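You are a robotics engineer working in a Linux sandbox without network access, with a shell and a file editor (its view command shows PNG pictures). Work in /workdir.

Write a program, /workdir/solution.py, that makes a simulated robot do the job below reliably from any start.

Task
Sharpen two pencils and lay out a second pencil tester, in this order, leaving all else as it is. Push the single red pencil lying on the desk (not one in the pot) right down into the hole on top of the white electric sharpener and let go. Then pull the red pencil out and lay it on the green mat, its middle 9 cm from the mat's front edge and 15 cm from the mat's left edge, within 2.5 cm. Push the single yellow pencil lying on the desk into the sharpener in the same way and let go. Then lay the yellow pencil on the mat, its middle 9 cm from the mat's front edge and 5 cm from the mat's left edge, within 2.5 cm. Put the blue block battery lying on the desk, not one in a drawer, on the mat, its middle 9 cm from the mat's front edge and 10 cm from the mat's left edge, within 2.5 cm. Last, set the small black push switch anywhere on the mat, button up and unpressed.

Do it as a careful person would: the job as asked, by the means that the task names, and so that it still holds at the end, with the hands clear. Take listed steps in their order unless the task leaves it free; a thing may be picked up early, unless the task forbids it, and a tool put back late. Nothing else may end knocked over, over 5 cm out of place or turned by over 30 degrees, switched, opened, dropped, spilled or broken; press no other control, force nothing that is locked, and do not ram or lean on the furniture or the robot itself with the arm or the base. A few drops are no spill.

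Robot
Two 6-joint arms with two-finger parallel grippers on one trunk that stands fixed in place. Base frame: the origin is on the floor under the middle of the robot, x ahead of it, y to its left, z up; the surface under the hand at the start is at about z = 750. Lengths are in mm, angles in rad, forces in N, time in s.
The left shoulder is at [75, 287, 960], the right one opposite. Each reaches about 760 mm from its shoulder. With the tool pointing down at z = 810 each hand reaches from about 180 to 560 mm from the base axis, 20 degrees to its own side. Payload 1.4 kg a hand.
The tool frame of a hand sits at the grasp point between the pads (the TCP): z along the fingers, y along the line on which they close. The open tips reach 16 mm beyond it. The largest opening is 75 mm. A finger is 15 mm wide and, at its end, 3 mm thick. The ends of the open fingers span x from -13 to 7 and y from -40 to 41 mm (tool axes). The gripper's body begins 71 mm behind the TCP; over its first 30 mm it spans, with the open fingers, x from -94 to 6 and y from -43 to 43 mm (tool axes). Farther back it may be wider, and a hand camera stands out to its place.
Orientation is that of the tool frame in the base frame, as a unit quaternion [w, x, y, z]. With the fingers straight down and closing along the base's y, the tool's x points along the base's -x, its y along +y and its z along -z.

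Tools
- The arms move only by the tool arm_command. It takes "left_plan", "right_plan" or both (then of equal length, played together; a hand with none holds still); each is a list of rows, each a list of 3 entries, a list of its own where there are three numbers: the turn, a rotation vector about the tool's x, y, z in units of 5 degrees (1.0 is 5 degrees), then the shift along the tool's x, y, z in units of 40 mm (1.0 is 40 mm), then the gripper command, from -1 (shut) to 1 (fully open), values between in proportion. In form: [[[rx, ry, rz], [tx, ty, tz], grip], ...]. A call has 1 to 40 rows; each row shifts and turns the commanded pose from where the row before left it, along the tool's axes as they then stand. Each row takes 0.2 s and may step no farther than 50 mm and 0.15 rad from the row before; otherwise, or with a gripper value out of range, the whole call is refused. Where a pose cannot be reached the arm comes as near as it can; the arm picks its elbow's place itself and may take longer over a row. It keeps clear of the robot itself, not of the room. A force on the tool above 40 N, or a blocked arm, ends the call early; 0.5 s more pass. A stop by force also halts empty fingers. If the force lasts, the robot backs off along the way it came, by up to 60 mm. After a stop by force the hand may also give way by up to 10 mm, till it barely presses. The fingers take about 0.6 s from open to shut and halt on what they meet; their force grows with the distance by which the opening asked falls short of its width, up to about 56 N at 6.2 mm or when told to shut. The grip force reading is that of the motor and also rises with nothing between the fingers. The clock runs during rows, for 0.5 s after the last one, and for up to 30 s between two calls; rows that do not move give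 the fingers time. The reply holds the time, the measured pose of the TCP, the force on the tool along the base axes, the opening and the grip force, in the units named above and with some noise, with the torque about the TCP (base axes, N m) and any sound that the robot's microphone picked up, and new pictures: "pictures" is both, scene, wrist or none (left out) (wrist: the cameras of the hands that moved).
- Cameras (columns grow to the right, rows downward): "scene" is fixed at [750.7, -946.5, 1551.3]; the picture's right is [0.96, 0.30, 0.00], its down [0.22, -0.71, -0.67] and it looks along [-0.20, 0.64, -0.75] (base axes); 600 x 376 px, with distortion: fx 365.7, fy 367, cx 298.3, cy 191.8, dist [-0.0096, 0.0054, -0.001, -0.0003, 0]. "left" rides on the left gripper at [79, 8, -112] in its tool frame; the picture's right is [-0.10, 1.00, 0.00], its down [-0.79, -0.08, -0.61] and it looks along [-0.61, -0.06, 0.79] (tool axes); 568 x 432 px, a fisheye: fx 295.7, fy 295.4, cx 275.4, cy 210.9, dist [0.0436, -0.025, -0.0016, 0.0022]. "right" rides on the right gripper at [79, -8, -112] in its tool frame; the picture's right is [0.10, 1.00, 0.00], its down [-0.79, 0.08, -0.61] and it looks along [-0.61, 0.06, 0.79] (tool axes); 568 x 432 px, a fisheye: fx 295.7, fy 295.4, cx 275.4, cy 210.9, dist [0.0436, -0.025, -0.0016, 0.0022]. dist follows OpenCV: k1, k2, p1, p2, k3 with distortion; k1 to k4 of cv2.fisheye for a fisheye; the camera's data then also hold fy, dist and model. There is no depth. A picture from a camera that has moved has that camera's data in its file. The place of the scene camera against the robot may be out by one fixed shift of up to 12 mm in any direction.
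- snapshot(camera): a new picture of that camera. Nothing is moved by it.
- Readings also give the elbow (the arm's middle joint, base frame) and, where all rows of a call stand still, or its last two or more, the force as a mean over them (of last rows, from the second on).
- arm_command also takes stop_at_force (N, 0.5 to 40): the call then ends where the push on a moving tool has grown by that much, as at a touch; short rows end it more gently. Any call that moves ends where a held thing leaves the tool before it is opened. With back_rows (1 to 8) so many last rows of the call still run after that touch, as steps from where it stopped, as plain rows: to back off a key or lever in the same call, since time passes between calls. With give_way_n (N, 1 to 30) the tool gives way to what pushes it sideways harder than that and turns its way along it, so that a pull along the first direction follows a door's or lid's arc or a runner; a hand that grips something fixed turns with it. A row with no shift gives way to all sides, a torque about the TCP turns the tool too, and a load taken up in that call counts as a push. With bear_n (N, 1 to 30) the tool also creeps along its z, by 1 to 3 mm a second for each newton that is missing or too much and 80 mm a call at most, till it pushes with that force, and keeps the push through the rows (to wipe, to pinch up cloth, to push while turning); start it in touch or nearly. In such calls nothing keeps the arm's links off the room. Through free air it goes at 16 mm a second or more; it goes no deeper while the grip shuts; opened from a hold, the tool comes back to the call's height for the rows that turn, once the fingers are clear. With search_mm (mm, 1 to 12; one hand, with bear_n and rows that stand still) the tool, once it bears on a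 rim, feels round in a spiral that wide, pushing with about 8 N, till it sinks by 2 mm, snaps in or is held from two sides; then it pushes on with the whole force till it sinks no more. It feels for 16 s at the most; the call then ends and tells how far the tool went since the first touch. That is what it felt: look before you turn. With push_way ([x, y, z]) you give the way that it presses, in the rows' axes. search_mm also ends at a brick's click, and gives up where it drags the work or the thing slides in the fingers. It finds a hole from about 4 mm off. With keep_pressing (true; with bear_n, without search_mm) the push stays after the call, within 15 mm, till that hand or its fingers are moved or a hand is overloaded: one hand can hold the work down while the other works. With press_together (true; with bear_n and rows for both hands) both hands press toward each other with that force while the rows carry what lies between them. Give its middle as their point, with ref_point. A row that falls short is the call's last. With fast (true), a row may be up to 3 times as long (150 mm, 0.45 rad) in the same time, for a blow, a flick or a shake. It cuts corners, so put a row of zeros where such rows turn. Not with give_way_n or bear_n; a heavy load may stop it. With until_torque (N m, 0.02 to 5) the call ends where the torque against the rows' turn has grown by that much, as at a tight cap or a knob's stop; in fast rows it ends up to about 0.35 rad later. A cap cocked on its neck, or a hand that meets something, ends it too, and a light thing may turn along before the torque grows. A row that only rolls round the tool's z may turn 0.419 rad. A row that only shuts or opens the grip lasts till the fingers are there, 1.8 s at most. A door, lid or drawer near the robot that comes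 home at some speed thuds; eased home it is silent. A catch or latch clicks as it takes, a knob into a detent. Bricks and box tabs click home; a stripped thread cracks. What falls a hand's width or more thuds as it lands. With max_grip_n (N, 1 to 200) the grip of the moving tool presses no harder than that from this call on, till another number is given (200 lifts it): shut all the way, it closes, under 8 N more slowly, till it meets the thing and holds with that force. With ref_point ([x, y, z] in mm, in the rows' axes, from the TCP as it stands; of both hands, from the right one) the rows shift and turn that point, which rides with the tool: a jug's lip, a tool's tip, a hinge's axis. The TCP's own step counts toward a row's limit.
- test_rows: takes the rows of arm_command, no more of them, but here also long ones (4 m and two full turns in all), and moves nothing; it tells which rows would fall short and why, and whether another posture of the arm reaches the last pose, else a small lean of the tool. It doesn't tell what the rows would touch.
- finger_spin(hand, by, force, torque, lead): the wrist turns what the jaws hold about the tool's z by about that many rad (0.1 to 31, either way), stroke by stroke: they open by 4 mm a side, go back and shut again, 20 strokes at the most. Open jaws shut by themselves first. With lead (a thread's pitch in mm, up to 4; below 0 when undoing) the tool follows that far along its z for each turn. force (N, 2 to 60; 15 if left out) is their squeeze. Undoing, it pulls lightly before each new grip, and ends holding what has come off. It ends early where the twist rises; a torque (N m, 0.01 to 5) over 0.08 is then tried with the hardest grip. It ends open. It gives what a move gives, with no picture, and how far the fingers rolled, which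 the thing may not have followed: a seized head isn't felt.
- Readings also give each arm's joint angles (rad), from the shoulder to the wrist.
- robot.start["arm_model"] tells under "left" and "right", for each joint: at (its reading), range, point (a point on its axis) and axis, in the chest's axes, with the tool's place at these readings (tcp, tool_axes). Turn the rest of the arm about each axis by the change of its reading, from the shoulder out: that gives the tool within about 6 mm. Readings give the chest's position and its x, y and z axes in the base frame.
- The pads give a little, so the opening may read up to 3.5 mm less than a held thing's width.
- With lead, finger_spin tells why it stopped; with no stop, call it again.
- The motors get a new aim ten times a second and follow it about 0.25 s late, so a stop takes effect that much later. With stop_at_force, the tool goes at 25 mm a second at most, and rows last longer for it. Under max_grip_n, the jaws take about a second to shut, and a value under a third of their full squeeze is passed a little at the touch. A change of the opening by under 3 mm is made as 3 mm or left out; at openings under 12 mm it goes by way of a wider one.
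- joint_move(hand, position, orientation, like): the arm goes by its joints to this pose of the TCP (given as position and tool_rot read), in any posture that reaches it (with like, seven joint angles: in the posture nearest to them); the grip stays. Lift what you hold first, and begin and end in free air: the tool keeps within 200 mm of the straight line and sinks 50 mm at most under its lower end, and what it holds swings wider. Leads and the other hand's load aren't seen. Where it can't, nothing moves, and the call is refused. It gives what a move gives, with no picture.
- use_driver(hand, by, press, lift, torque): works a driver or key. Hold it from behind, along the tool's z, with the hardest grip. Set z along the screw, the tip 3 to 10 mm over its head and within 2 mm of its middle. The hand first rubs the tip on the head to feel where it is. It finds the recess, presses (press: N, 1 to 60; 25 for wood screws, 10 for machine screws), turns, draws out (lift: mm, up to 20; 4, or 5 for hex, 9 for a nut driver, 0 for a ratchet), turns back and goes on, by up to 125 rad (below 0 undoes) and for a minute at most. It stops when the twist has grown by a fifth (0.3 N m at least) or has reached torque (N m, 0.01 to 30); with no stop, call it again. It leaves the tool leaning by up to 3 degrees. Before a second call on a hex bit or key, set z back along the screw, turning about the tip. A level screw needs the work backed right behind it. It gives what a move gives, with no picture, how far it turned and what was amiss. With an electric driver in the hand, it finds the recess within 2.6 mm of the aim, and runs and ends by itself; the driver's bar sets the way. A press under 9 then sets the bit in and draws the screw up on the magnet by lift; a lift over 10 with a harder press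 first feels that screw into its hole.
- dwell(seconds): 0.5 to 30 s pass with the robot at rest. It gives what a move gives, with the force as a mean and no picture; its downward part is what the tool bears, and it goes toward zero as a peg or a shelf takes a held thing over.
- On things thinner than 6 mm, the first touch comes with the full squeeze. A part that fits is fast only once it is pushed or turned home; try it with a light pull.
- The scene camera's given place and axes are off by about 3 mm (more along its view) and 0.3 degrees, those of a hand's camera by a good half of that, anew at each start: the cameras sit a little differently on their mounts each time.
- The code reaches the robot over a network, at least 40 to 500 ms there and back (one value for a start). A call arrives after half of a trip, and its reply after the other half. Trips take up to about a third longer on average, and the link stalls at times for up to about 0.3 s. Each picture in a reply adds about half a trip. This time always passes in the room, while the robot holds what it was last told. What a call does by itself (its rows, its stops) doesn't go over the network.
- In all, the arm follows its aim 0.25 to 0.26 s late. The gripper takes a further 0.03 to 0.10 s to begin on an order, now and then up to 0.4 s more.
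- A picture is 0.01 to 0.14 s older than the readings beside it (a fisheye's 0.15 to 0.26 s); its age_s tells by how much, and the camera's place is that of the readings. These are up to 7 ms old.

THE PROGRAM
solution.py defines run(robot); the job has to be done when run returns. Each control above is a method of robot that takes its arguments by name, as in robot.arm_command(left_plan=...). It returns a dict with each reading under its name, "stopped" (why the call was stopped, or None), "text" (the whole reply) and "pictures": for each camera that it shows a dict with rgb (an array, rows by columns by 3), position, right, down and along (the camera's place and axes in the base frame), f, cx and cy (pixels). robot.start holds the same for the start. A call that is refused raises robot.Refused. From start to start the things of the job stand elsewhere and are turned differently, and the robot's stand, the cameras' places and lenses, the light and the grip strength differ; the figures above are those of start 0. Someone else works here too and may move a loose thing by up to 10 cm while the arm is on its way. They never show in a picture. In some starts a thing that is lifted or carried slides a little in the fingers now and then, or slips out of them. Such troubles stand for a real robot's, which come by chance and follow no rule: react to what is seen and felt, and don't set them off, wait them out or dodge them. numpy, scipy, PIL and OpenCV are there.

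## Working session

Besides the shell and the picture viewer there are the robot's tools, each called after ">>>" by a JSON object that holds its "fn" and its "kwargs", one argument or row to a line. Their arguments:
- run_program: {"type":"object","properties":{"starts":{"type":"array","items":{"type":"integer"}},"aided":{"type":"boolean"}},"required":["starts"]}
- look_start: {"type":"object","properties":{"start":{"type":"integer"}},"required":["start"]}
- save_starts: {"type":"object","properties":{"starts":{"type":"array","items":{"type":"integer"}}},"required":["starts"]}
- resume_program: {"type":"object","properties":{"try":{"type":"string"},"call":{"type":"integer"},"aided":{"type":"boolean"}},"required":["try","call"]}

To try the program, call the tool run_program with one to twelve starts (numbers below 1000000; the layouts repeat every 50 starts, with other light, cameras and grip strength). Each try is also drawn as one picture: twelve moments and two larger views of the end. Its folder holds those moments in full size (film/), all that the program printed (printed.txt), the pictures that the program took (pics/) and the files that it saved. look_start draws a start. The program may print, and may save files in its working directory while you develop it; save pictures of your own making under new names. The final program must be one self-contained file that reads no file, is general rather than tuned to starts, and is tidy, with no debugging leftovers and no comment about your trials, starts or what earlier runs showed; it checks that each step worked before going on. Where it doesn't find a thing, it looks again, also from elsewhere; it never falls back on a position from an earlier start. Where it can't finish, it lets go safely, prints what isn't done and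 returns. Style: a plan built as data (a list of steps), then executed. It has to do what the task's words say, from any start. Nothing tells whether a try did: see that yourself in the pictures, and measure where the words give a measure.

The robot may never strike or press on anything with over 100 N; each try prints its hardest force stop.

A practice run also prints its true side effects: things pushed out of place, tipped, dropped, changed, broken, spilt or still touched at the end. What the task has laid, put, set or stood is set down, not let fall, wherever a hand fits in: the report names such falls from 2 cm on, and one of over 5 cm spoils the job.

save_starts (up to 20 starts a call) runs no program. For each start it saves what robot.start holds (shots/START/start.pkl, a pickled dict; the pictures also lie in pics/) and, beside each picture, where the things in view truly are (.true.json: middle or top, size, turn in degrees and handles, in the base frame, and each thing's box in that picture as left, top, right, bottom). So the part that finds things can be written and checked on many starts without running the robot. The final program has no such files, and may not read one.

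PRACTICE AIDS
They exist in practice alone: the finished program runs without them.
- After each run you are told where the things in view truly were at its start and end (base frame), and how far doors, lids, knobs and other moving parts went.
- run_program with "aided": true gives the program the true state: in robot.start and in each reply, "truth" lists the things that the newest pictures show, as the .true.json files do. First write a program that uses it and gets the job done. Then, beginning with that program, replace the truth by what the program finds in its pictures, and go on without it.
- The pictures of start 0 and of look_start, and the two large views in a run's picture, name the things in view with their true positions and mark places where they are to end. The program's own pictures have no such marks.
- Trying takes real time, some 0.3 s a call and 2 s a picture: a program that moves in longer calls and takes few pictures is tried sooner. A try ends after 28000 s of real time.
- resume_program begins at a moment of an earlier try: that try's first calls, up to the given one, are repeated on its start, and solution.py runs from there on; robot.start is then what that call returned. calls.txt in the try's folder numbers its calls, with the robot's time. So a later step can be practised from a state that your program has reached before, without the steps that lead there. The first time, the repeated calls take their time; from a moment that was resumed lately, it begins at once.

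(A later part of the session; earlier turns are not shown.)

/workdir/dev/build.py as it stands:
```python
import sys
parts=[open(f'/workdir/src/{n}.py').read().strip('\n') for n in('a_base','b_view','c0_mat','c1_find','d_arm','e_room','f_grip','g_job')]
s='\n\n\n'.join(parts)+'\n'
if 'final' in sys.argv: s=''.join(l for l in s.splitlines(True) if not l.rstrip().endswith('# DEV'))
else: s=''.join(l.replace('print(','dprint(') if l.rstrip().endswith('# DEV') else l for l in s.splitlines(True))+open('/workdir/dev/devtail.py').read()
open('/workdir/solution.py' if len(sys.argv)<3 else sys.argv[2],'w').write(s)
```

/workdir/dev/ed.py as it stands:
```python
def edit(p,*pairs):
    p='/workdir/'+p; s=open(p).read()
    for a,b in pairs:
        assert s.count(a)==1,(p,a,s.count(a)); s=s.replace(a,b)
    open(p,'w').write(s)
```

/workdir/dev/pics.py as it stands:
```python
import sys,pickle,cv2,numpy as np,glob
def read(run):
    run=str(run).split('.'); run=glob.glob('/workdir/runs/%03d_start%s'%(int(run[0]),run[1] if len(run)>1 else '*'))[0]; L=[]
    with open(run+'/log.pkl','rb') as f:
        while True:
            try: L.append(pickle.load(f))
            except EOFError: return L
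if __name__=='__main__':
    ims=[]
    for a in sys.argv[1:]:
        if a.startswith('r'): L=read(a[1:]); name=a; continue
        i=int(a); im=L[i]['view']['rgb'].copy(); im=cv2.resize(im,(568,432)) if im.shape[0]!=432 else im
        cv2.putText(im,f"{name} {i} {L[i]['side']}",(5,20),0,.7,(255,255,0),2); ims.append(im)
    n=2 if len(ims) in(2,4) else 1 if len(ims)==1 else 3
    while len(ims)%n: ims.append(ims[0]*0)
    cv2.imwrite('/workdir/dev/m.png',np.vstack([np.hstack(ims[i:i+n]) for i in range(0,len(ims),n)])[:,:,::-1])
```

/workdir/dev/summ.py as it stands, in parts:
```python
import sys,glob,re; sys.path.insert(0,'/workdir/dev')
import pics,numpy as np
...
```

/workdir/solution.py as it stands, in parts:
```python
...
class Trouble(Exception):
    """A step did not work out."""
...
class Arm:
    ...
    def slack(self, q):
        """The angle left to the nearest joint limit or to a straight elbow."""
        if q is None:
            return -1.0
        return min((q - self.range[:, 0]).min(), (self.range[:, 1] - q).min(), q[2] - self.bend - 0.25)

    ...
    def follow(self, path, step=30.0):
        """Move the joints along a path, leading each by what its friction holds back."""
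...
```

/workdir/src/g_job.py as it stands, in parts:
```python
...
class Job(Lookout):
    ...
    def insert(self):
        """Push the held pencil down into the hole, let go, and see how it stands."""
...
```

```bash
cd /workdir && cat src/f_grip.py; sed -n 1,250p src/g_job.py
```

```text
# ---------------------------------------------------------------- choosing a grip

LIFT, BACK_OFF, PLAY = 75.0, 35.0, 14.0
# How far from its point a pencil may be held, and what that costs.
PENCIL_HOLDS = [(80, 0.0), (68, 0.25), (95, 0.3), (112, 0.65), (45, 8.0), (128, 8.0), (24, 9.0)]


class Grip(NamedTuple):
    """An arm's hold on a thing (the tool's pose in the thing's frame), and the frame that it is taken from."""
    thing: Thing
    arm: Arm
    hold: np.ndarray
    source: np.ndarray


def upright(place):
    return place[2, 0] < -0.7


def backed(tool, by):
    return shifted(tool, -by * tool[:3, 2])


def resting(tool, opening, ground):
    """The tool's pose, raised as far as the corners of its fingertips need to stay above the ground."""
    corners = [FINGERTIP + [x, y * (opening / 2 + 3), 0] for x in (-6, 6) for y in (-1, 1)]
    return raised(tool, max(0, ground - apply(tool, corners)[:, 2].min()))


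def postures(place, hold):
    """The tool's pose at a place, and the poses by which it comes and goes."""
    tool = place @ hold
    if upright(place):
        return [tool, raised(tool, LIFT), backed(tool, BACK_OFF), raised(tool, LIFT / 2)]
    return [backed(tool, part * LIFT) for part in (0, 1, 1 / 3, 2 / 3)]


def holds(thing, depth):
    """Ways to hold a thing across its width with the fingertips so far past its middle, and their costs."""
    alongs = [(cost, thing.length / 2 - far) for far, cost in PENCIL_HOLDS] if thing.pencil else [(0.0, 0.0)]
    for (cost, along), flip, tilt in itertools.product(alongs, (0, np.pi), np.radians(np.arange(-32, 33, 8))):
        rotation = turn([0, -tilt, 0]) @ turn(UP * flip) @ DOWN
        yield cost + 2 * abs(tilt), pose_with(rotation, FINGERTIP, np.array([along, 0, -depth]))


def leaning(frame, cost, steps):
    """A lying thing's frame, and the same rolled by up to so many small steps, with their costs."""
    return [(cost + 0.85 * abs(k), turned(frame, [0.12 * k, 0, 0])) for k in range(-steps, steps + 1)]


def loosely(thing, frame):
    """Frames near enough to a lying thing's own for the closing fingers to set it right."""
    return [place for k in range(-2, 3)
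            for place in leaning(turned(frame, UP * k * 8 / thing.length), 1.5 * abs(k), 2)]


def all_round(frame):
    """A pencil's frame in every roll about its axis."""
    return [(0.0, turned(frame, [roll, 0, 0])) for roll in np.radians(np.arange(0, 360, 10))]


def crowding(room, thing, place, hold):
    """The cost of a thing and the open fingers round it coming near the other things that lie about."""
    half = (thing.width + PLAY) / 2
    fingers = [[x, way * (half + thick), z] for way in (1, -1) for x in (-8, 0, 8)
               for thick, z in ((0, 16), (3, 16), (5, 8), (8, -2))]
    points = np.vstack([apply(place @ hold, fingers), apply(place, np.linspace(-thing.tip, thing.tip, 20))])
    gap = np.inf
    for other, frame in room.places.items():
        if other not in (thing, HOLE):
            corner = np.array([other.length, other.width, other.height]) / 2
            gap = min(gap, box_distance(undo(frame, points), -corner, corner).min())
    return 0.8 * max(0, 4 - gap)


def ill_luck(room, arm, tool):
    """The cost of a pose near those that have led to trouble before."""
    gaps = [difference(tool, old) for other, old in room.troubled if other is arm]
    count = sum(np.linalg.norm(shift) < 20 and np.linalg.norm(twist) < 0.13 for shift, twist in gaps)
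    return 0.8 * count if count < 3 else np.inf


def within_reach(arm, hold, places):
    """The places that an arm can reach with this hold, the easiest first."""
    found = []
    for cost, place in places:
        if arm.slack(arm.rough_joints(place @ hold)) > SAFE_SLACK:
            slack = min(arm.slack(arm.rough_joints(tool)) for tool in postures(place, hold)[:3])
            if slack > SAFE_SLACK:
                across = upright(place) * max(0, 0.6 + np.sign(arm.base[1]) * (place @ hold)[1, 2])
                found.append((cost + 4 * max(0, 0.5 - slack) + 2 * across, place))
    return sorted(found, key=lambda entry: entry[0])


def best_place(room, thing, arm, hold, places):
    """Of places within reach, the cost and frame of the best one at which the hand has room."""
    best = np.inf, None
    for cost, place in places:
        if cost >= best[0]:
            break
        cost += crowding(room, thing, place, hold) + ill_luck(room, arm, place @ hold)
        joints = [arm.joints_for(tool) for tool in postures(place, hold)] if cost < best[0] else [None]
        if min(map(arm.slack, joints)) > SAFE_SLACK / 2:
            gap = min(room.clearances(arm, q, thing.width + PLAY).min() for q in joints)
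            cost += 0.15 * max(0, 18 - gap)
            if gap > 3 and cost < best[0]:
                best = cost, place
    return best


def choose_grip(room, thing, source, targets):
    """The easiest grip that takes a thing from where it is to one of the targets, or None."""
    sources, depth = (all_round(source), 6.0) if upright(source) else (loosely(thing, source), thing.height / 2)
    options = []
    for arm, (cost, hold) in itertools.product(room.arms, holds(thing, depth)):
        starts = within_reach(arm, hold, sources)
        ends = starts and within_reach(arm, hold, targets)
        if ends:
            options.append((cost + starts[0][0] + ends[0][0], cost, arm, hold, starts, ends))
    least, grip = np.inf, None
    for bound, cost, arm, hold, starts, ends in sorted(options, key=lambda entry: entry[0]):
        if bound >= least:
            break
        start_cost, start = best_place(room, thing, arm, hold, starts)
        cost += start_cost + best_place(room, thing, arm, hold, ends)[0]
        if cost < least:
            least, grip = cost, Grip(thing, arm, hold, start)
    if grip: print("    grip", thing.name, grip.arm.side, "cost", round(least, 2), "z", grip.hold[:3, 2].round(2), "x", grip.hold[0, 0].round(1), "along", apply(grip.hold, FINGERTIP)[0].round(), np.degrees(grip.arm.joints_for(grip.source @ grip.hold)).round())  # DEV
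    return grip


# ---------------------------------------------------------------- looking about

LOOSE = (RED, YELLOW, BATTERY, SWITCH)
# Where the cameras are pointed in a search, and the part of the desk that is searched, in the mat's frame.
SEARCH = [(-100, -50), (-200, -100), (40, 130), (90, -130), (-100, -260), (-130, 170), (-260, 60), (-260, -260),
          (170, 60), (120, -340), (0, 300), (-100, -450)]
SEARCH_AREA = ([-340, -600, -200], [240, 420, 200])


class Lookout:
    """Moves the hands' cameras about and keeps track of where things are."""

    def __init__(self, robot):
        self.robot, self.readings = robot, dict(robot.start)
        self.arms = [Arm(robot, side, self.readings) for side in ("left", "right")]
        self.room, self.last_seen, self.sureness, self.glimpses = None, {}, {}, []

    def travel(self, arm, q):
        way = self.room.way(arm, q) if arm.slack(q) > 0 else None
        if way is None:
            raise Trouble(f"the {arm.side} arm has no free way")
        arm.follow(way)

    def park(self, arm):
        if abs(arm.home - arm.joints()).max() > 0.1:
            if self.room.way(arm, arm.home) is None:
                self.travel(self.room.other(arm), self.room.other(arm).home)
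            self.travel(arm, arm.home)

    def nearest_free_arm(self, point):
        """The nearer of the arms that hold nothing; the other one is parked."""
        arm = min((a for a in self.arms if not len(a.load)), key=lambda a: np.linalg.norm(a.base - point))
        self.park(self.room.other(arm))
        return arm

    def look(self, arm, picture=None):
        """A picture of the hand's camera; the mat in it keeps the arm's errors known."""
        view = View(picture or self.robot.snapshot(camera=arm.side)["pictures"][arm.side])
        view.pose = arm.true_pose() @ arm.mount
        fit = fit_to_mat(view, self.room.mat, rough=len(arm.sightings) < 2)
        print("      look", len(LOG), arm.side, round(self.readings["time"]), *((difference(view.pose, fit[0])[0].round(1), np.degrees(difference(view.pose, fit[0])[1]).round(1), fit[1][:3].round(1)) if fit else ["no fit"]))  # DEV
        if fit:
            arm.learn(*fit)
            view.pose = arm.true_pose() @ arm.mount
        log(self, arm, view, fit)  # DEV
        return view

    def views_of(self, arm, target, distance, elevation, avoid=()):
        """Pictures of a point, each from a new side."""
        sides, arm.opening = list(avoid), FULL_OPENING
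        for side, q in self.room.viewpoints(arm, target, distance, elevation):
            way = all(abs(np.sin(side - used)) > 0.6 for used in sides) and self.room.way(arm, q)
            if way:
                sides.append(side)
                arm.follow(way)
                yield self.look(arm)

    def survey(self):
        """Find the mat, learn both arms' errors from pictures of it, and find the sharpener."""
        if self.room is None:
            self.find_the_mat()
        corner = self.room.mat[:3, 3]
        for arm in sorted(self.arms, key=lambda a: -np.linalg.norm(a.base - corner)):
            self.park(self.room.other(arm))
            spots = apply(self.room.mat, [[0, -40, 0], [40, -10, 0]] + self.room.dice.normal(size=3) * [15, 15, 0])
            for view in itertools.chain(*(self.views_of(arm, spot, 270, 62) for spot in spots)):
                if len(arm.sightings) >= 2:
                    self.notice_missing(view, corner)
                if len(arm.sightings) >= 4:
                    break
        if min(len(arm.sightings) for arm in self.arms) < 3:
            raise Trouble("the hands' cameras saw too little of the mat")
        self.find(HOLE)

    def find_the_mat(self):
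        at_start = self.readings["time"] == self.robot.start["time"]
        pictures = self.robot.start["pictures"] if at_start else self.robot.snapshot(camera="scene")["pictures"]
        mat = find_mat(View(pictures["scene"]))
        if mat is None:
            for arm in self.arms:
                arm.follow([arm.home])
            raise Trouble("the mat is not in view")
        self.room = Room(mat, self.arms)
        for arm in self.arms:
            self.look(arm, pictures.get(arm.side))

    def notice(self, view, thing, near, reach, share=1.0):
        """Look for a thing round a point in a picture and note where it lies; True if it is there."""
        def search(point, within):
            ground = DESK_Z if thing is HOLE else self.room.ground(point)
            return locate(view, thing, pose(self.room.mat[:3, :3], [*point[:2], ground + thing.level]), within)

        score, frame = search(near, reach)
        if score > thing.enough / 2 and self.room.ground(frame[:3, 3]) != self.room.ground(near):
            score, frame = search(frame[:3, 3], 6)
        print("      notice", thing.name, round(score, 2), undo(self.room.mat, frame[:3, 3]).round(1), round(np.degrees(bearing(frame[:3, 0]))), round(cone_evidence(view, thing, frame), 2) if thing.pencil else "")  # DEV
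        if score < share * thing.enough or box_distance(undo(self.room.mat, frame[:3, 3]), *SEARCH_AREA) > 0:
            return False
        if thing is HOLE and not self.seen_from_elsewhere(view.pose[:3, 3], frame[:3, 3]):
            return False
        old = self.room.places.get(thing)
        still = old is not None and np.linalg.norm(old[:3, 3] - frame[:3, 3]) < 25
        forward = self.sureness.get(thing, 1.0) * (old[:3, 0] @ frame[:3, 0]) if still else 0.0
        if thing.pencil:
            forward += cone_evidence(view, thing, frame)
            if abs(forward) < 0.1:
                return False
            self.sureness[thing] = abs(forward)
        frame = turned(frame, UP * np.pi * (forward < 0))
        frame = shifted(frame, thing.pencil * CONE / 2 * frame[:3, 0])
        self.room.places[thing] = raised(frame, thing.height / 2 - thing.level)
        if thing is HOLE:
            self.room.hole = frame[:3, 3]
        self.last_seen[thing] = frame[:3, 3]
        return True

    def seen_from_elsewhere(self, eye, hole):
        """Whether another view put the hole at the same point, as it does not for a lookalike at another height."""
        self.glimpses.append((eye, hole))
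        self.last_seen[HOLE] = hole
        return any(np.linalg.norm(hole - point) < 10 and np.linalg.norm(eye - place) > 80
                   for place, point in self.glimpses)

    def notice_missing(self, view, near):
        for thing in (*LOOSE, HOLE):
            if thing not in self.room.places:
                self.notice(view, thing, near, 230)

    def find(self, thing):
        """A thing's frame; if that is not known, look from one place after another."""
        if thing not in self.room.places and thing is self.room.standing:
            self.notice_standing(thing, self.watch_hole(self.nearest_free_arm(self.find(HOLE)[:3, 3])))
        spots = [apply(self.room.mat, [x, y, 0]) for x, y in SEARCH]
        if thing in self.last_seen:
            spots = [self.last_seen[thing], *sorted(spots, key=lambda s: np.linalg.norm(s - self.last_seen[thing]))]
        for spot in spots:
            if thing in self.room.places:
                break
            spot = np.r_[spot[:2], DESK_Z + thing.level]
            for view in itertools.islice(self.views_of(self.nearest_free_arm(spot), spot, 240, 65), 2):
                if self.notice(view, thing, spot, 230):
                    break
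        if thing not in self.room.places:
            raise Trouble(f"the {thing.name} is nowhere to be seen")
        return self.room.places[thing]

    def lose(self, thing, why):
        """Forget where a thing is, so that it is looked for again."""
        self.room.places.pop(thing, None)
        raise Trouble(f"the {thing.name} {why}")

    # -- at the sharpener

    def ring_in(self, view):
        score, frame = locate(view, HOLE, pose(np.eye(3), self.room.hole), 14)
        print("      ring", round(score, 2), undo(self.room.mat, frame[:3, 3]).round(1))  # DEV
        return frame[:3, 3] if score > HOLE.enough else None

    def by_the_hole(self, view):
        """The view, its camera shifted so that it sees the hole just where that is taken to be."""
        ring = self.ring_in(view)
        if ring is not None:
            view.pose = shifted(view.pose, self.room.hole - ring)
        return view

    def watch_hole(self, arm, avoid=()):
        """Pictures of the sharpener from up to two sides, which also give the hole's place anew."""
        views = list(itertools.islice(self.views_of(arm, self.room.hole + 30 * UP, 200, 36, avoid), 2))
        if not views:
            raise Trouble(f"the {arm.side} hand gets no view of the sharpener")
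        rings = [ring for ring in map(self.ring_in, views) if ring is not None]
        if not rings:
            self.lose(HOLE, "is not where it was")
        self.room.hole = np.mean(rings, axis=0)
        return [self.by_the_hole(view) for view in views]

    def in_hole(self, thing):
        """The frame of a pencil that stands right down in the sharpener."""
        return frame_along(-UP, level(0), self.room.hole + (thing.length / 2 - HOLE_DEPTH) * UP)

    def standing_in(self, views, thing, expected):
        """The frame of a pencil in the sharpener, or None; near the bottom, the hole's depth gives its height."""
        seen = triangulate(views, thing.blunt_half(), expected, min(2, len(views)))
        print("      standing", None if seen is None else ((apply(seen, thing.tip) - self.room.hole).round(1), seen[:3, 0].round(2), undo(seen, self.room.hole).round(1)))  # DEV
        if seen is None or np.linalg.norm(undo(seen, self.room.hole)[1:]) > 9:
            return None
        over = apply(seen, thing.tip)[2] - (HOLE_Z - HOLE_DEPTH)
        return shifted(seen, over * seen[:3, 0]) if over < 10 else seen

    def notice_standing(self, thing, views):
        """Note how a pencil stands in the sharpener, if it does."""
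        seen = self.standing_in(views, thing, self.in_hole(thing))
        if seen is not None:
            self.room.places[thing] = seen

    def free_spots(self, near):
        """Points of the mat, in its frame, round which a picture shows nothing but mat; the nearest first."""
        middle = apply(self.room.mat, [60, -170, 0])
        xs, ys = np.arange(0.0, 200), np.arange(-400.0, 0)
        grid = ground_grid(self.room.mat, xs, ys)
        for view in self.views_of(self.nearest_free_arm(middle), middle, 240, 70):
            bare = cv2.morphologyEx(np.uint8(shades(view, grid, 1.0)["bare"] > 0.5), cv2.MORPH_CLOSE, np.ones((4, 4)))
            room = ndimage.distance_transform_edt(np.pad(bare, 1))[1:-1, 1:-1]
            spots = [(xs[i], ys[j]) for i, j in 20 * np.argwhere(room[::20, ::20] > 34)]
            if len(spots) > 3:
                return sorted(spots, key=lambda spot: np.linalg.norm(apply(self.room.mat, [*spot, 0]) - near))
        raise Trouble("no free spot shows on the mat")


# ---------------------------------------------------------------- handling things

NEAR_ENOUGH = 14.0
DOWN_ON_MIDDLE = pose_with(DOWN, FINGERTIP, np.zeros(3))


class Job(Lookout):
    """The steps of the job; each of them goes on from whatever an earlier attempt has left."""

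    def __init__(self, robot):
        super().__init__(robot)
        self.grip = self.spots = self.working_at = None

    def hand_to(self, arm, tool, waiting):
        """Bring a hand to the pose in which it waits before it goes on to work in the given one."""
        self.working_at = arm, tool
        self.park(self.room.other(arm))
        self.travel(arm, arm.joints_for(waiting))

    def lying_at(self, thing, x, y, yaw):
        """The frame of a thing that lies at a point of the mat's frame."""
        frame = self.room.mat @ pose(turn(UP * yaw), [x, y, 0])
        return raised(frame, self.room.ground(frame[:3, 3]) - MAT_Z + thing.height / 2)

    def hole_places(self, thing):
        return all_round(self.in_hole(thing))

    def desk_places(self, thing):
        """Free frames in which a thing may be laid for a while."""
        places = [(abs(np.sin(yaw)) + 0.002 * abs(y + 60) + (x < 0), self.lying_at(thing, x, y, yaw))
                  for x, y in ((85, -50), (85, -100), *itertools.product((-95, -150), (-60, 30, -150)))
                  for yaw in np.radians(np.arange(0, 360, 30))]
        return [(cost, place) for cost, place in places if not crowding(self.room, thing, place, DOWN_ON_MIDDLE)]

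    def place_for(self, grip, places):
        return best_place(self.room, grip.thing, grip.arm, grip.hold, within_reach(grip.arm, grip.hold, places))[1]

    # -- taking hold

    def pick_up(self, thing, targets):
        """Take a thing with a grip that serves for one of the targets."""
```

```bash
cd /workdir && sed -n 251,563p src/g_job.py
```

```text
        for _ in range(4):
            place = self.find(thing)
            grip = choose_grip(self.room, thing, place, targets)
            if grip is None:
                self.bring_within_reach(thing, targets)
            elif self.take(grip):
                return
        raise Trouble(f"the {thing.name} could not be taken")

    def bring_within_reach(self, thing, targets):
        """Lay a thing down where a hand can take it on to one of the targets."""
        places = self.desk_places(thing)
        while grip := choose_grip(self.room, thing, self.room.places[thing], places):
            place = self.place_for(grip, places)
            if choose_grip(self.room, thing, place, targets):
                if self.take(grip):
                    self.put_down([(0.0, place)])
                return
            places = [entry for entry in places if entry[1] is not place]
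        self.lose(thing, "is out of both hands' reach")

    def take(self, grip):
        return self.pull_out(grip) if upright(grip.source) else self.take_lying(grip)

    def take_lying(self, grip):
        """Go down to a thing, checking on the way that it is still there; False if it has moved."""
        thing, arm, hold, source = grip
        planned, crowded = self.room.places[thing], crowding(self.room, thing, source, hold)
        tool = source @ hold
        arm.set_opening(thing.width + PLAY)
        self.hand_to(arm, tool, backed(tool, LIFT))
        for height, reach in ((LIFT, 20), (thing.height + 9, 10)):
            if height < LIFT:
                arm.glide(backed(tool, height))
            view = self.look(arm)
            if not self.notice(view, thing, self.room.places[thing][:3, 3], reach, 0.8):
                if not self.notice(view, thing, planned[:3, 3], 130):
                    self.lose(thing, "is not where it was")
            if height == LIFT:
                for other in set(LOOSE) - {thing}:
                    self.notice(view, other, planned[:3, 3], 90)
            source = self.room.places[thing] @ np.linalg.inv(planned) @ grip.source
            shift, twist = difference(tool, source @ hold)
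            tool = source @ hold
            if (np.linalg.norm(shift) + 50 * np.linalg.norm(twist) > 14
                    or crowding(self.room, thing, source, hold) > crowded + 2):
                arm.glide(backed(grip.source @ hold, LIFT))
                return False
        arm.settle(backed(tool, height), within=(1.5, 1.5, 3))
        ground = self.room.ground(source[:3, 3])
        if arm.press_down(resting(tool, arm.opening, ground)) > 8:
            self.lose(thing, "is in the fingers' way")
        if abs(tool[2, 1]) > 0.1:
            arm.set_opening(thing.width + 4)
            arm.press_down(resting(tool, arm.opening, ground), (3,))
        self.shut(grip)
        arm.glide(backed(tool, LIFT), step=15)
        self.check_hold()
        return True

    def pull_out(self, grip):
        """Take the pencil that stands in the sharpener and draw it out."""
        thing, arm, hold, source = grip
        arm.set_opening(thing.width + 2 * PLAY)
        self.hand_to(arm, source @ hold, backed(source @ hold, BACK_OFF))
        seen = self.standing_in([self.look(arm)], thing, source)
        if seen is None:
            self.lose(thing, "does not show in the sharpener")
        print("      own view", difference(source, seen)[0].round(1), np.degrees(difference(source, seen)[1]).round(1))  # DEV
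        tool = seen @ hold
        arm.settle(backed(tool, BACK_OFF), within=(2, 2, 3))
        arm.glide(tool, step=8)
        arm.settle(tool, within=(1.2, 1.2, 3))
        self.shut(grip)
        tool = shifted(tool, -(HOLE_DEPTH + 4) * unit(seen[:3, 0] - UP))
        arm.glide(tool, step=6)
        arm.glide(raised(tool, LIFT - HOLE_DEPTH - 8), step=12)
        self.check_hold()
        self.room.standing = None
        return True

    def shut(self, grip):
        del self.room.places[grip.thing]
        self.keep(grip)
        grip.arm.set_opening(0)
        print("      shut", grip.arm.width(), self.readings[grip.arm.side + "_finger_force"])  # DEV
        self.check_hold()

    def keep(self, grip):
        self.grip = grip
        points = undo(grip.hold, np.linspace(-grip.thing.tip, grip.thing.tip, 7))
        grip.arm.load = np.c_[points, np.full(7, grip.thing.width / 2 + 2)]

    def holding(self):
        thing, arm = self.grip[:2]
        return thing.width - 4.5 < arm.width() < thing.width + 5

    def check_hold(self):
        if not self.holding():
            raise Trouble(f"the {self.grip.thing.name} is not in the fingers")

    # -- letting go

    def target_for_load(self, targets):
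        """The best of the targets for what the hand holds; if there is none, that is laid on the desk."""
        thing, place = self.grip.thing, self.place_for(self.grip, targets)
        if place is not None:
            return place
        place = self.place_for(self.grip, self.desk_places(thing))
        if place is not None:
            self.put_down([(0.0, place)])
        raise Trouble(f"the {thing.name} has to be taken anew")

    def release(self, play):
        thing, arm, hold, _ = self.grip
        self.last_seen[thing] = (arm.true_pose() @ np.linalg.inv(hold))[:3, 3]
        self.grip, arm.load = None, ()
        arm.set_opening(max(arm.width(), thing.width) + play)

    def put_down(self, targets):
        """Lower the held thing until it rests, let go, and see where it lies."""
        thing, arm, hold, _ = self.grip
        place = self.target_for_load(targets)
        tool = resting(place @ hold, thing.width, self.room.ground(place[:3, 3]))
        self.hand_to(arm, tool, backed(tool, LIFT))
        self.look(arm)
        arm.glide(backed(tool, 14), step=15)
        arm.settle(backed(tool, 14), within=(2.5, 2.5, 4))
        self.check_hold()
        if arm.press_down(tool) > 11:
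            raise Trouble(f"something is in the way of the {thing.name}")
        self.release(PLAY)
        arm.glide(backed(tool, 20), step=10)
        arm.glide(backed(tool, LIFT))
        arm.set_opening(FULL_OPENING)
        self.room.places[thing] = frame_along(place[:3, 0], UP, place[:3, 3])
        if not self.notice(self.look(arm), thing, place[:3, 3], 40):
            del self.room.places[thing]

    def hold_over_hole(self):
        """Bring the held pencil over the sharpener and measure it there; gives the frame that it has to reach."""
        self.find(HOLE)
        thing, arm, hold, _ = self.grip
        place = self.target_for_load(self.hole_places(thing))
        self.hand_to(arm, place @ hold, raised(place @ hold, LIFT))
        arm.settle(raised(place @ hold, LIFT), within=(4, 4, 4))
        own, old_hole = self.look(arm), self.room.hole
        views = self.watch_hole(self.room.other(arm), [bearing(own.pose[:3, 3] - old_hole)])
        self.check_hold()
        held = arm.true_pose() @ np.linalg.inv(hold)
        seen = triangulate(views, thing, held)
        seen = triangulate([own, *views], thing, held) if seen is None else seen
        if seen is None:
            raise Trouble(f"the {thing.name} does not show over the sharpener")
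        print("      in hand", difference(held, seen)[0].round(1), np.degrees(difference(held, seen)[1]).round(1))  # DEV
        self.keep(self.grip._replace(hold=np.linalg.inv(seen) @ arm.true_pose()))
        return shifted(place, self.room.hole - old_hole)

    def line_up(self, place):
        """Bring the point just over the hole under the other hand's camera; gives the tool's pose at the bottom."""
        thing, arm, hold, _ = self.grip
        error = np.zeros(3)
        for _ in range(3):
            tool = shifted(place @ hold, -error * [1, 1, 0])
            arm.settle(raised(tool, HOLE_DEPTH + 9), undo(hold, thing.tip), within=(1, 1, 2.5), tries=8)
            held = arm.true_pose() @ np.linalg.inv(hold)
            seen = triangulate([self.by_the_hole(self.look(self.room.other(arm)))], thing, held, sides=1)
            print("      near", (apply(held, thing.tip) - self.room.hole).round(1), None if seen is None else (apply(seen, thing.tip) - self.room.hole).round(1))  # DEV
            if seen is None:
                break
            error = apply(seen, thing.tip) - apply(held, thing.tip)
            if np.linalg.norm(error[:2]) > 4:
                break
            if np.linalg.norm((apply(seen, thing.tip) - self.room.hole)[:2]) < 2.2:
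                return tool
        raise Trouble(f"the {thing.name} is not over the hole")

    def insert(self):
        """Push the held pencil down into the hole, let go, and see how it stands."""
        tool = self.line_up(self.hold_over_hole())
        thing, arm, hold, _ = self.grip
        watcher, tip = self.room.other(arm), undo(hold, thing.tip)
        self.room.standing = thing
        for depth in (4, 13):
            arm.glide(raised(tool, HOLE_DEPTH - depth), step=4)
            print("      in", depth, (apply(arm.true_pose(), tip) - self.room.hole).round(1), self.readings[arm.side + "_wrist_force"])  # DEV
        if apply(arm.true_pose(), tip)[2] > HOLE_Z - 7:
            raise Trouble(f"the {thing.name} has met the hole's rim")
        arm.glide(raised(tool, 10), step=5)
        arm.press_down(tool, (2, 7, 12, 17))
        self.release(2 * PLAY)
        arm.glide(backed(arm.true_pose(), BACK_OFF), step=10)
        self.readings.update(self.robot.dwell(seconds=3))
        self.notice_standing(thing, [self.look(arm), self.by_the_hole(self.look(watcher))])

    def recover(self):
        """After trouble: forget a load that is gone, and draw the hands out of tight places."""
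        if self.working_at:
            self.room.troubled.append(self.working_at)
            self.working_at = None
        if self.grip and not self.holding():
            self.release(PLAY)
        for arm in self.arms:
            tool = arm.true_pose()
            lowest = min(apply(tool, [FINGERTIP, *(ball[:3] for ball in arm.load)]), key=lambda point: point[2])
            at_hole = self.room.hole is not None and np.linalg.norm((lowest - self.room.hole)[:2]) < 40
            rise = (HOLE_Z + 30 if at_hole else MAT_Z + 50) - lowest[2]
            if len(arm.load) and rise > 0:
                arm.glide(raised(tool, rise), step=8)
            elif not len(arm.load) and arm.opening < FULL_OPENING and (at_hole or rise > 0):
                arm.glide(backed(tool, BACK_OFF if at_hole else rise), step=10)
        if self.grip:
            self.room.standing = None

    def finish(self):
        """Lay down what is still held and take both hands clear."""
        if self.grip:
            self.put_down(self.desk_places(self.grip.thing))
        for arm in self.arms:
            self.park(arm)

    # -- the steps

    def is_right_down(self, thing):
        place = self.find(thing)
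        return upright(place) and apply(place, thing.tip)[2] < HOLE_Z - HOLE_DEPTH + 7

    def sharpen(self, thing):
        if not self.grip:
            self.find(HOLE)
            if self.is_right_down(thing):
                return
            self.pick_up(thing, self.hole_places(thing))
        self.insert()
        if not self.is_right_down(thing):
            raise Trouble(f"the {thing.name} is not right down in the sharpener")

    def lies_at(self, thing, spot):
        x, y, _ = undo(self.room.mat, self.find(thing)[:3, 3])
        if spot is None:
            return box_distance(np.array([x, y]), [0, -MAT_WIDTH], [MAT_DEPTH, 0]) < -thing.length / 2 - 3
        return np.hypot(x - spot[0], y + spot[1]) < NEAR_ENOUGH

    def mat_places(self, thing, spot):
        """Frames in which a thing may be laid, the neatest being the cheapest."""
        if spot is None:
            if not self.grip:
                self.spots = self.free_spots(self.find(thing)[:3, 3])[:24:3]
            points = [(0.1 * rank, x, y) for rank, (x, y) in enumerate(self.spots)]
        else:
            points = [(0.0, spot[0], -spot[1]), (2.0, spot[0] - 8, -spot[1])]
        yaws = np.radians([0, 12, -12, 22, -22] if thing.pencil else [0, 20, -20, 45, -45, 90])
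        return [place for (cost, x, y), yaw, flip in itertools.product(points, yaws, (0, np.pi))
                for place in leaning(self.lying_at(thing, x, y, yaw + flip),
                                     cost + (6 if thing.pencil else 1) * abs(yaw), 2 + thing.pencil)]

    def lay(self, thing, spot):
        """Lay a thing so far from the mat's front and left edges, or with no spot anywhere on the mat."""
        if not self.grip and self.lies_at(thing, spot):
            return
        targets = self.mat_places(thing, spot)
        if not self.grip:
            self.pick_up(thing, targets)
        self.put_down(targets)
        if not self.lies_at(thing, spot):
            raise Trouble(f"the {thing.name} does not lie where it should")

    def check_layout(self):
        """Look at everything that was laid once more, and put right what is not in its place."""
        laid = [arguments for _, action, *arguments in PLAN if action is Job.lay]
        if not self.grip:
            middle = np.mean([self.last_seen[thing] for thing, _ in laid], axis=0)
            for view in itertools.islice(self.views_of(self.nearest_free_arm(middle), middle, 260, 70), 1):
                for thing, _ in laid:
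                    if not self.notice(view, thing, self.last_seen[thing], 25):
                        self.room.places.pop(thing, None)
        for thing, spot in sorted(laid, key=lambda entry: not (self.grip and entry[0] is self.grip.thing)):
            self.lay(thing, spot)

    def attempt(self, action, *arguments, times=10):
        """Try a step until it works; False if it never does."""
        for _ in range(times):
            try:
                action(self, *arguments)
                return True
            except (Trouble, self.robot.Refused, np.linalg.LinAlgError) as trouble:
                print("Trouble:", trouble)
                if self.room and action is not Job.recover:
                    self.attempt(Job.recover, times=2)
        return False


PLAN = [
    ("look over the desk", Job.survey),
    ("push the red pencil into the sharpener", Job.sharpen, RED),
    ("lay the red pencil on the mat", Job.lay, RED, (90, 150)),
    ("push the yellow pencil into the sharpener", Job.sharpen, YELLOW),
    ("lay the yellow pencil on the mat", Job.lay, YELLOW, (90, 50)),
    ("put the battery on the mat", Job.lay, BATTERY, (90, 100)),
    ("set the push switch on the mat", Job.lay, SWITCH, None),
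    ("check the layout", Job.check_layout),
]


def run(robot):
    job = Job(robot)
    for number, (words, action, *arguments) in enumerate(PLAN):
        if not job.attempt(action, *arguments):
            print("Not done:", "; ".join(step[0] for step in PLAN[number:]))
            break
        print("Done:", words)
    if job.room and not job.attempt(Job.finish, times=3):
        print("Not done: take the hands clear")
```

```bash
cd /workdir && python3 - <<'EOF'
import sys
sys.path.insert(0,'/workdir/dev')
from ed import edit
edit('src/g_job.py',
('''        way = self.room.way(arm, q) if arm.slack(q) > 0 else None
        if way is None:
            raise Trouble(f"the {arm.side} arm has no free way")
        arm.follow(way)
''','''        """Go to a posture through free air, if need be by way of the arm's home."""
        if arm.slack(q) <= 0:
            raise Trouble("a pose is out of reach")
        way = self.room.way(arm, q)
        if way is None and (detour := self.room.way(arm, arm.home)):
            arm.follow(detour)
            way = self.room.way(arm, q)
        if way is None:
            raise Trouble(f"the {arm.side} arm has no free way")
        arm.follow(way)
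'''))
EOF
python3 dev/build.py && python3 -c "import ast;ast.parse(open('solution.py').read())" && wc -l solution.py; cat dev/summ.py | head -60
```

```text
1503 solution.py
import sys,glob,re; sys.path.insert(0,'/workdir/dev')
import pics,numpy as np
for d in sorted(glob.glob('/workdir/runs/%03d_*'%int(sys.argv[1]))):
    if len(sys.argv)>2 and d.split('start')[1] not in sys.argv[2:]: continue
    print('==',d.split('/')[-1]); o=[]; lines=open(d+'/dev.txt').read().split('\n'); L=pics.read(sys.argv[1]+'.'+d.split('start')[1]); last=0
    for i,l in enumerate(lines):
        w=l.split()
        if not w: continue
        num=lambda s:[float(x) for x in re.findall(r'-?\d+\.?\d*',s)]
        if w[0]=='look': last=int(w[1])
        if w[0]=='grip': n=num(l[l.index('cost'):]); o.append('%s%+.0f/%+.0f'%(re.search('left|right',l)[0][0],np.sign(n[4]),np.degrees(np.arcsin(n[1]))))
        elif w[0]=='press' and not lines[i+1].split()[:1]==['press']: n=num(l); o.append('p%d(%.0f,%.0f,%.1f;%.0fN)'%(n[0],n[1],n[2],n[3],n[6]))
        elif w[0]=='shut': o.append('w'+w[1])
        elif w[0]=='near': o.append('near'+str(num(l)[3:]))
        elif w[:2]==['in','hand']: o.append('hand'+str([round(x) for x in num(l)]))
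        elif w[:2]==['in','13']: o.append('in%.0f'%num(l)[3])
        elif w[0]=='standing':
            T=L[last]['truth'] or []
            o.append('stand%s true%s'%(num(l)[2:3],[(t['foot_top_z'][0],t['tilt']) for t in T if t['name']=='blunt pencil' and t['centre'][2]>800]))
        elif w[0]=='Trouble:' or w[0]=='heard': o.append('!!'+l.strip()[:90])
        elif w[0]=='Done:':
            if o: print('  ',last,' '.join(o))
            o=[]
    if o: print('  ',last,' '.join(o))
```

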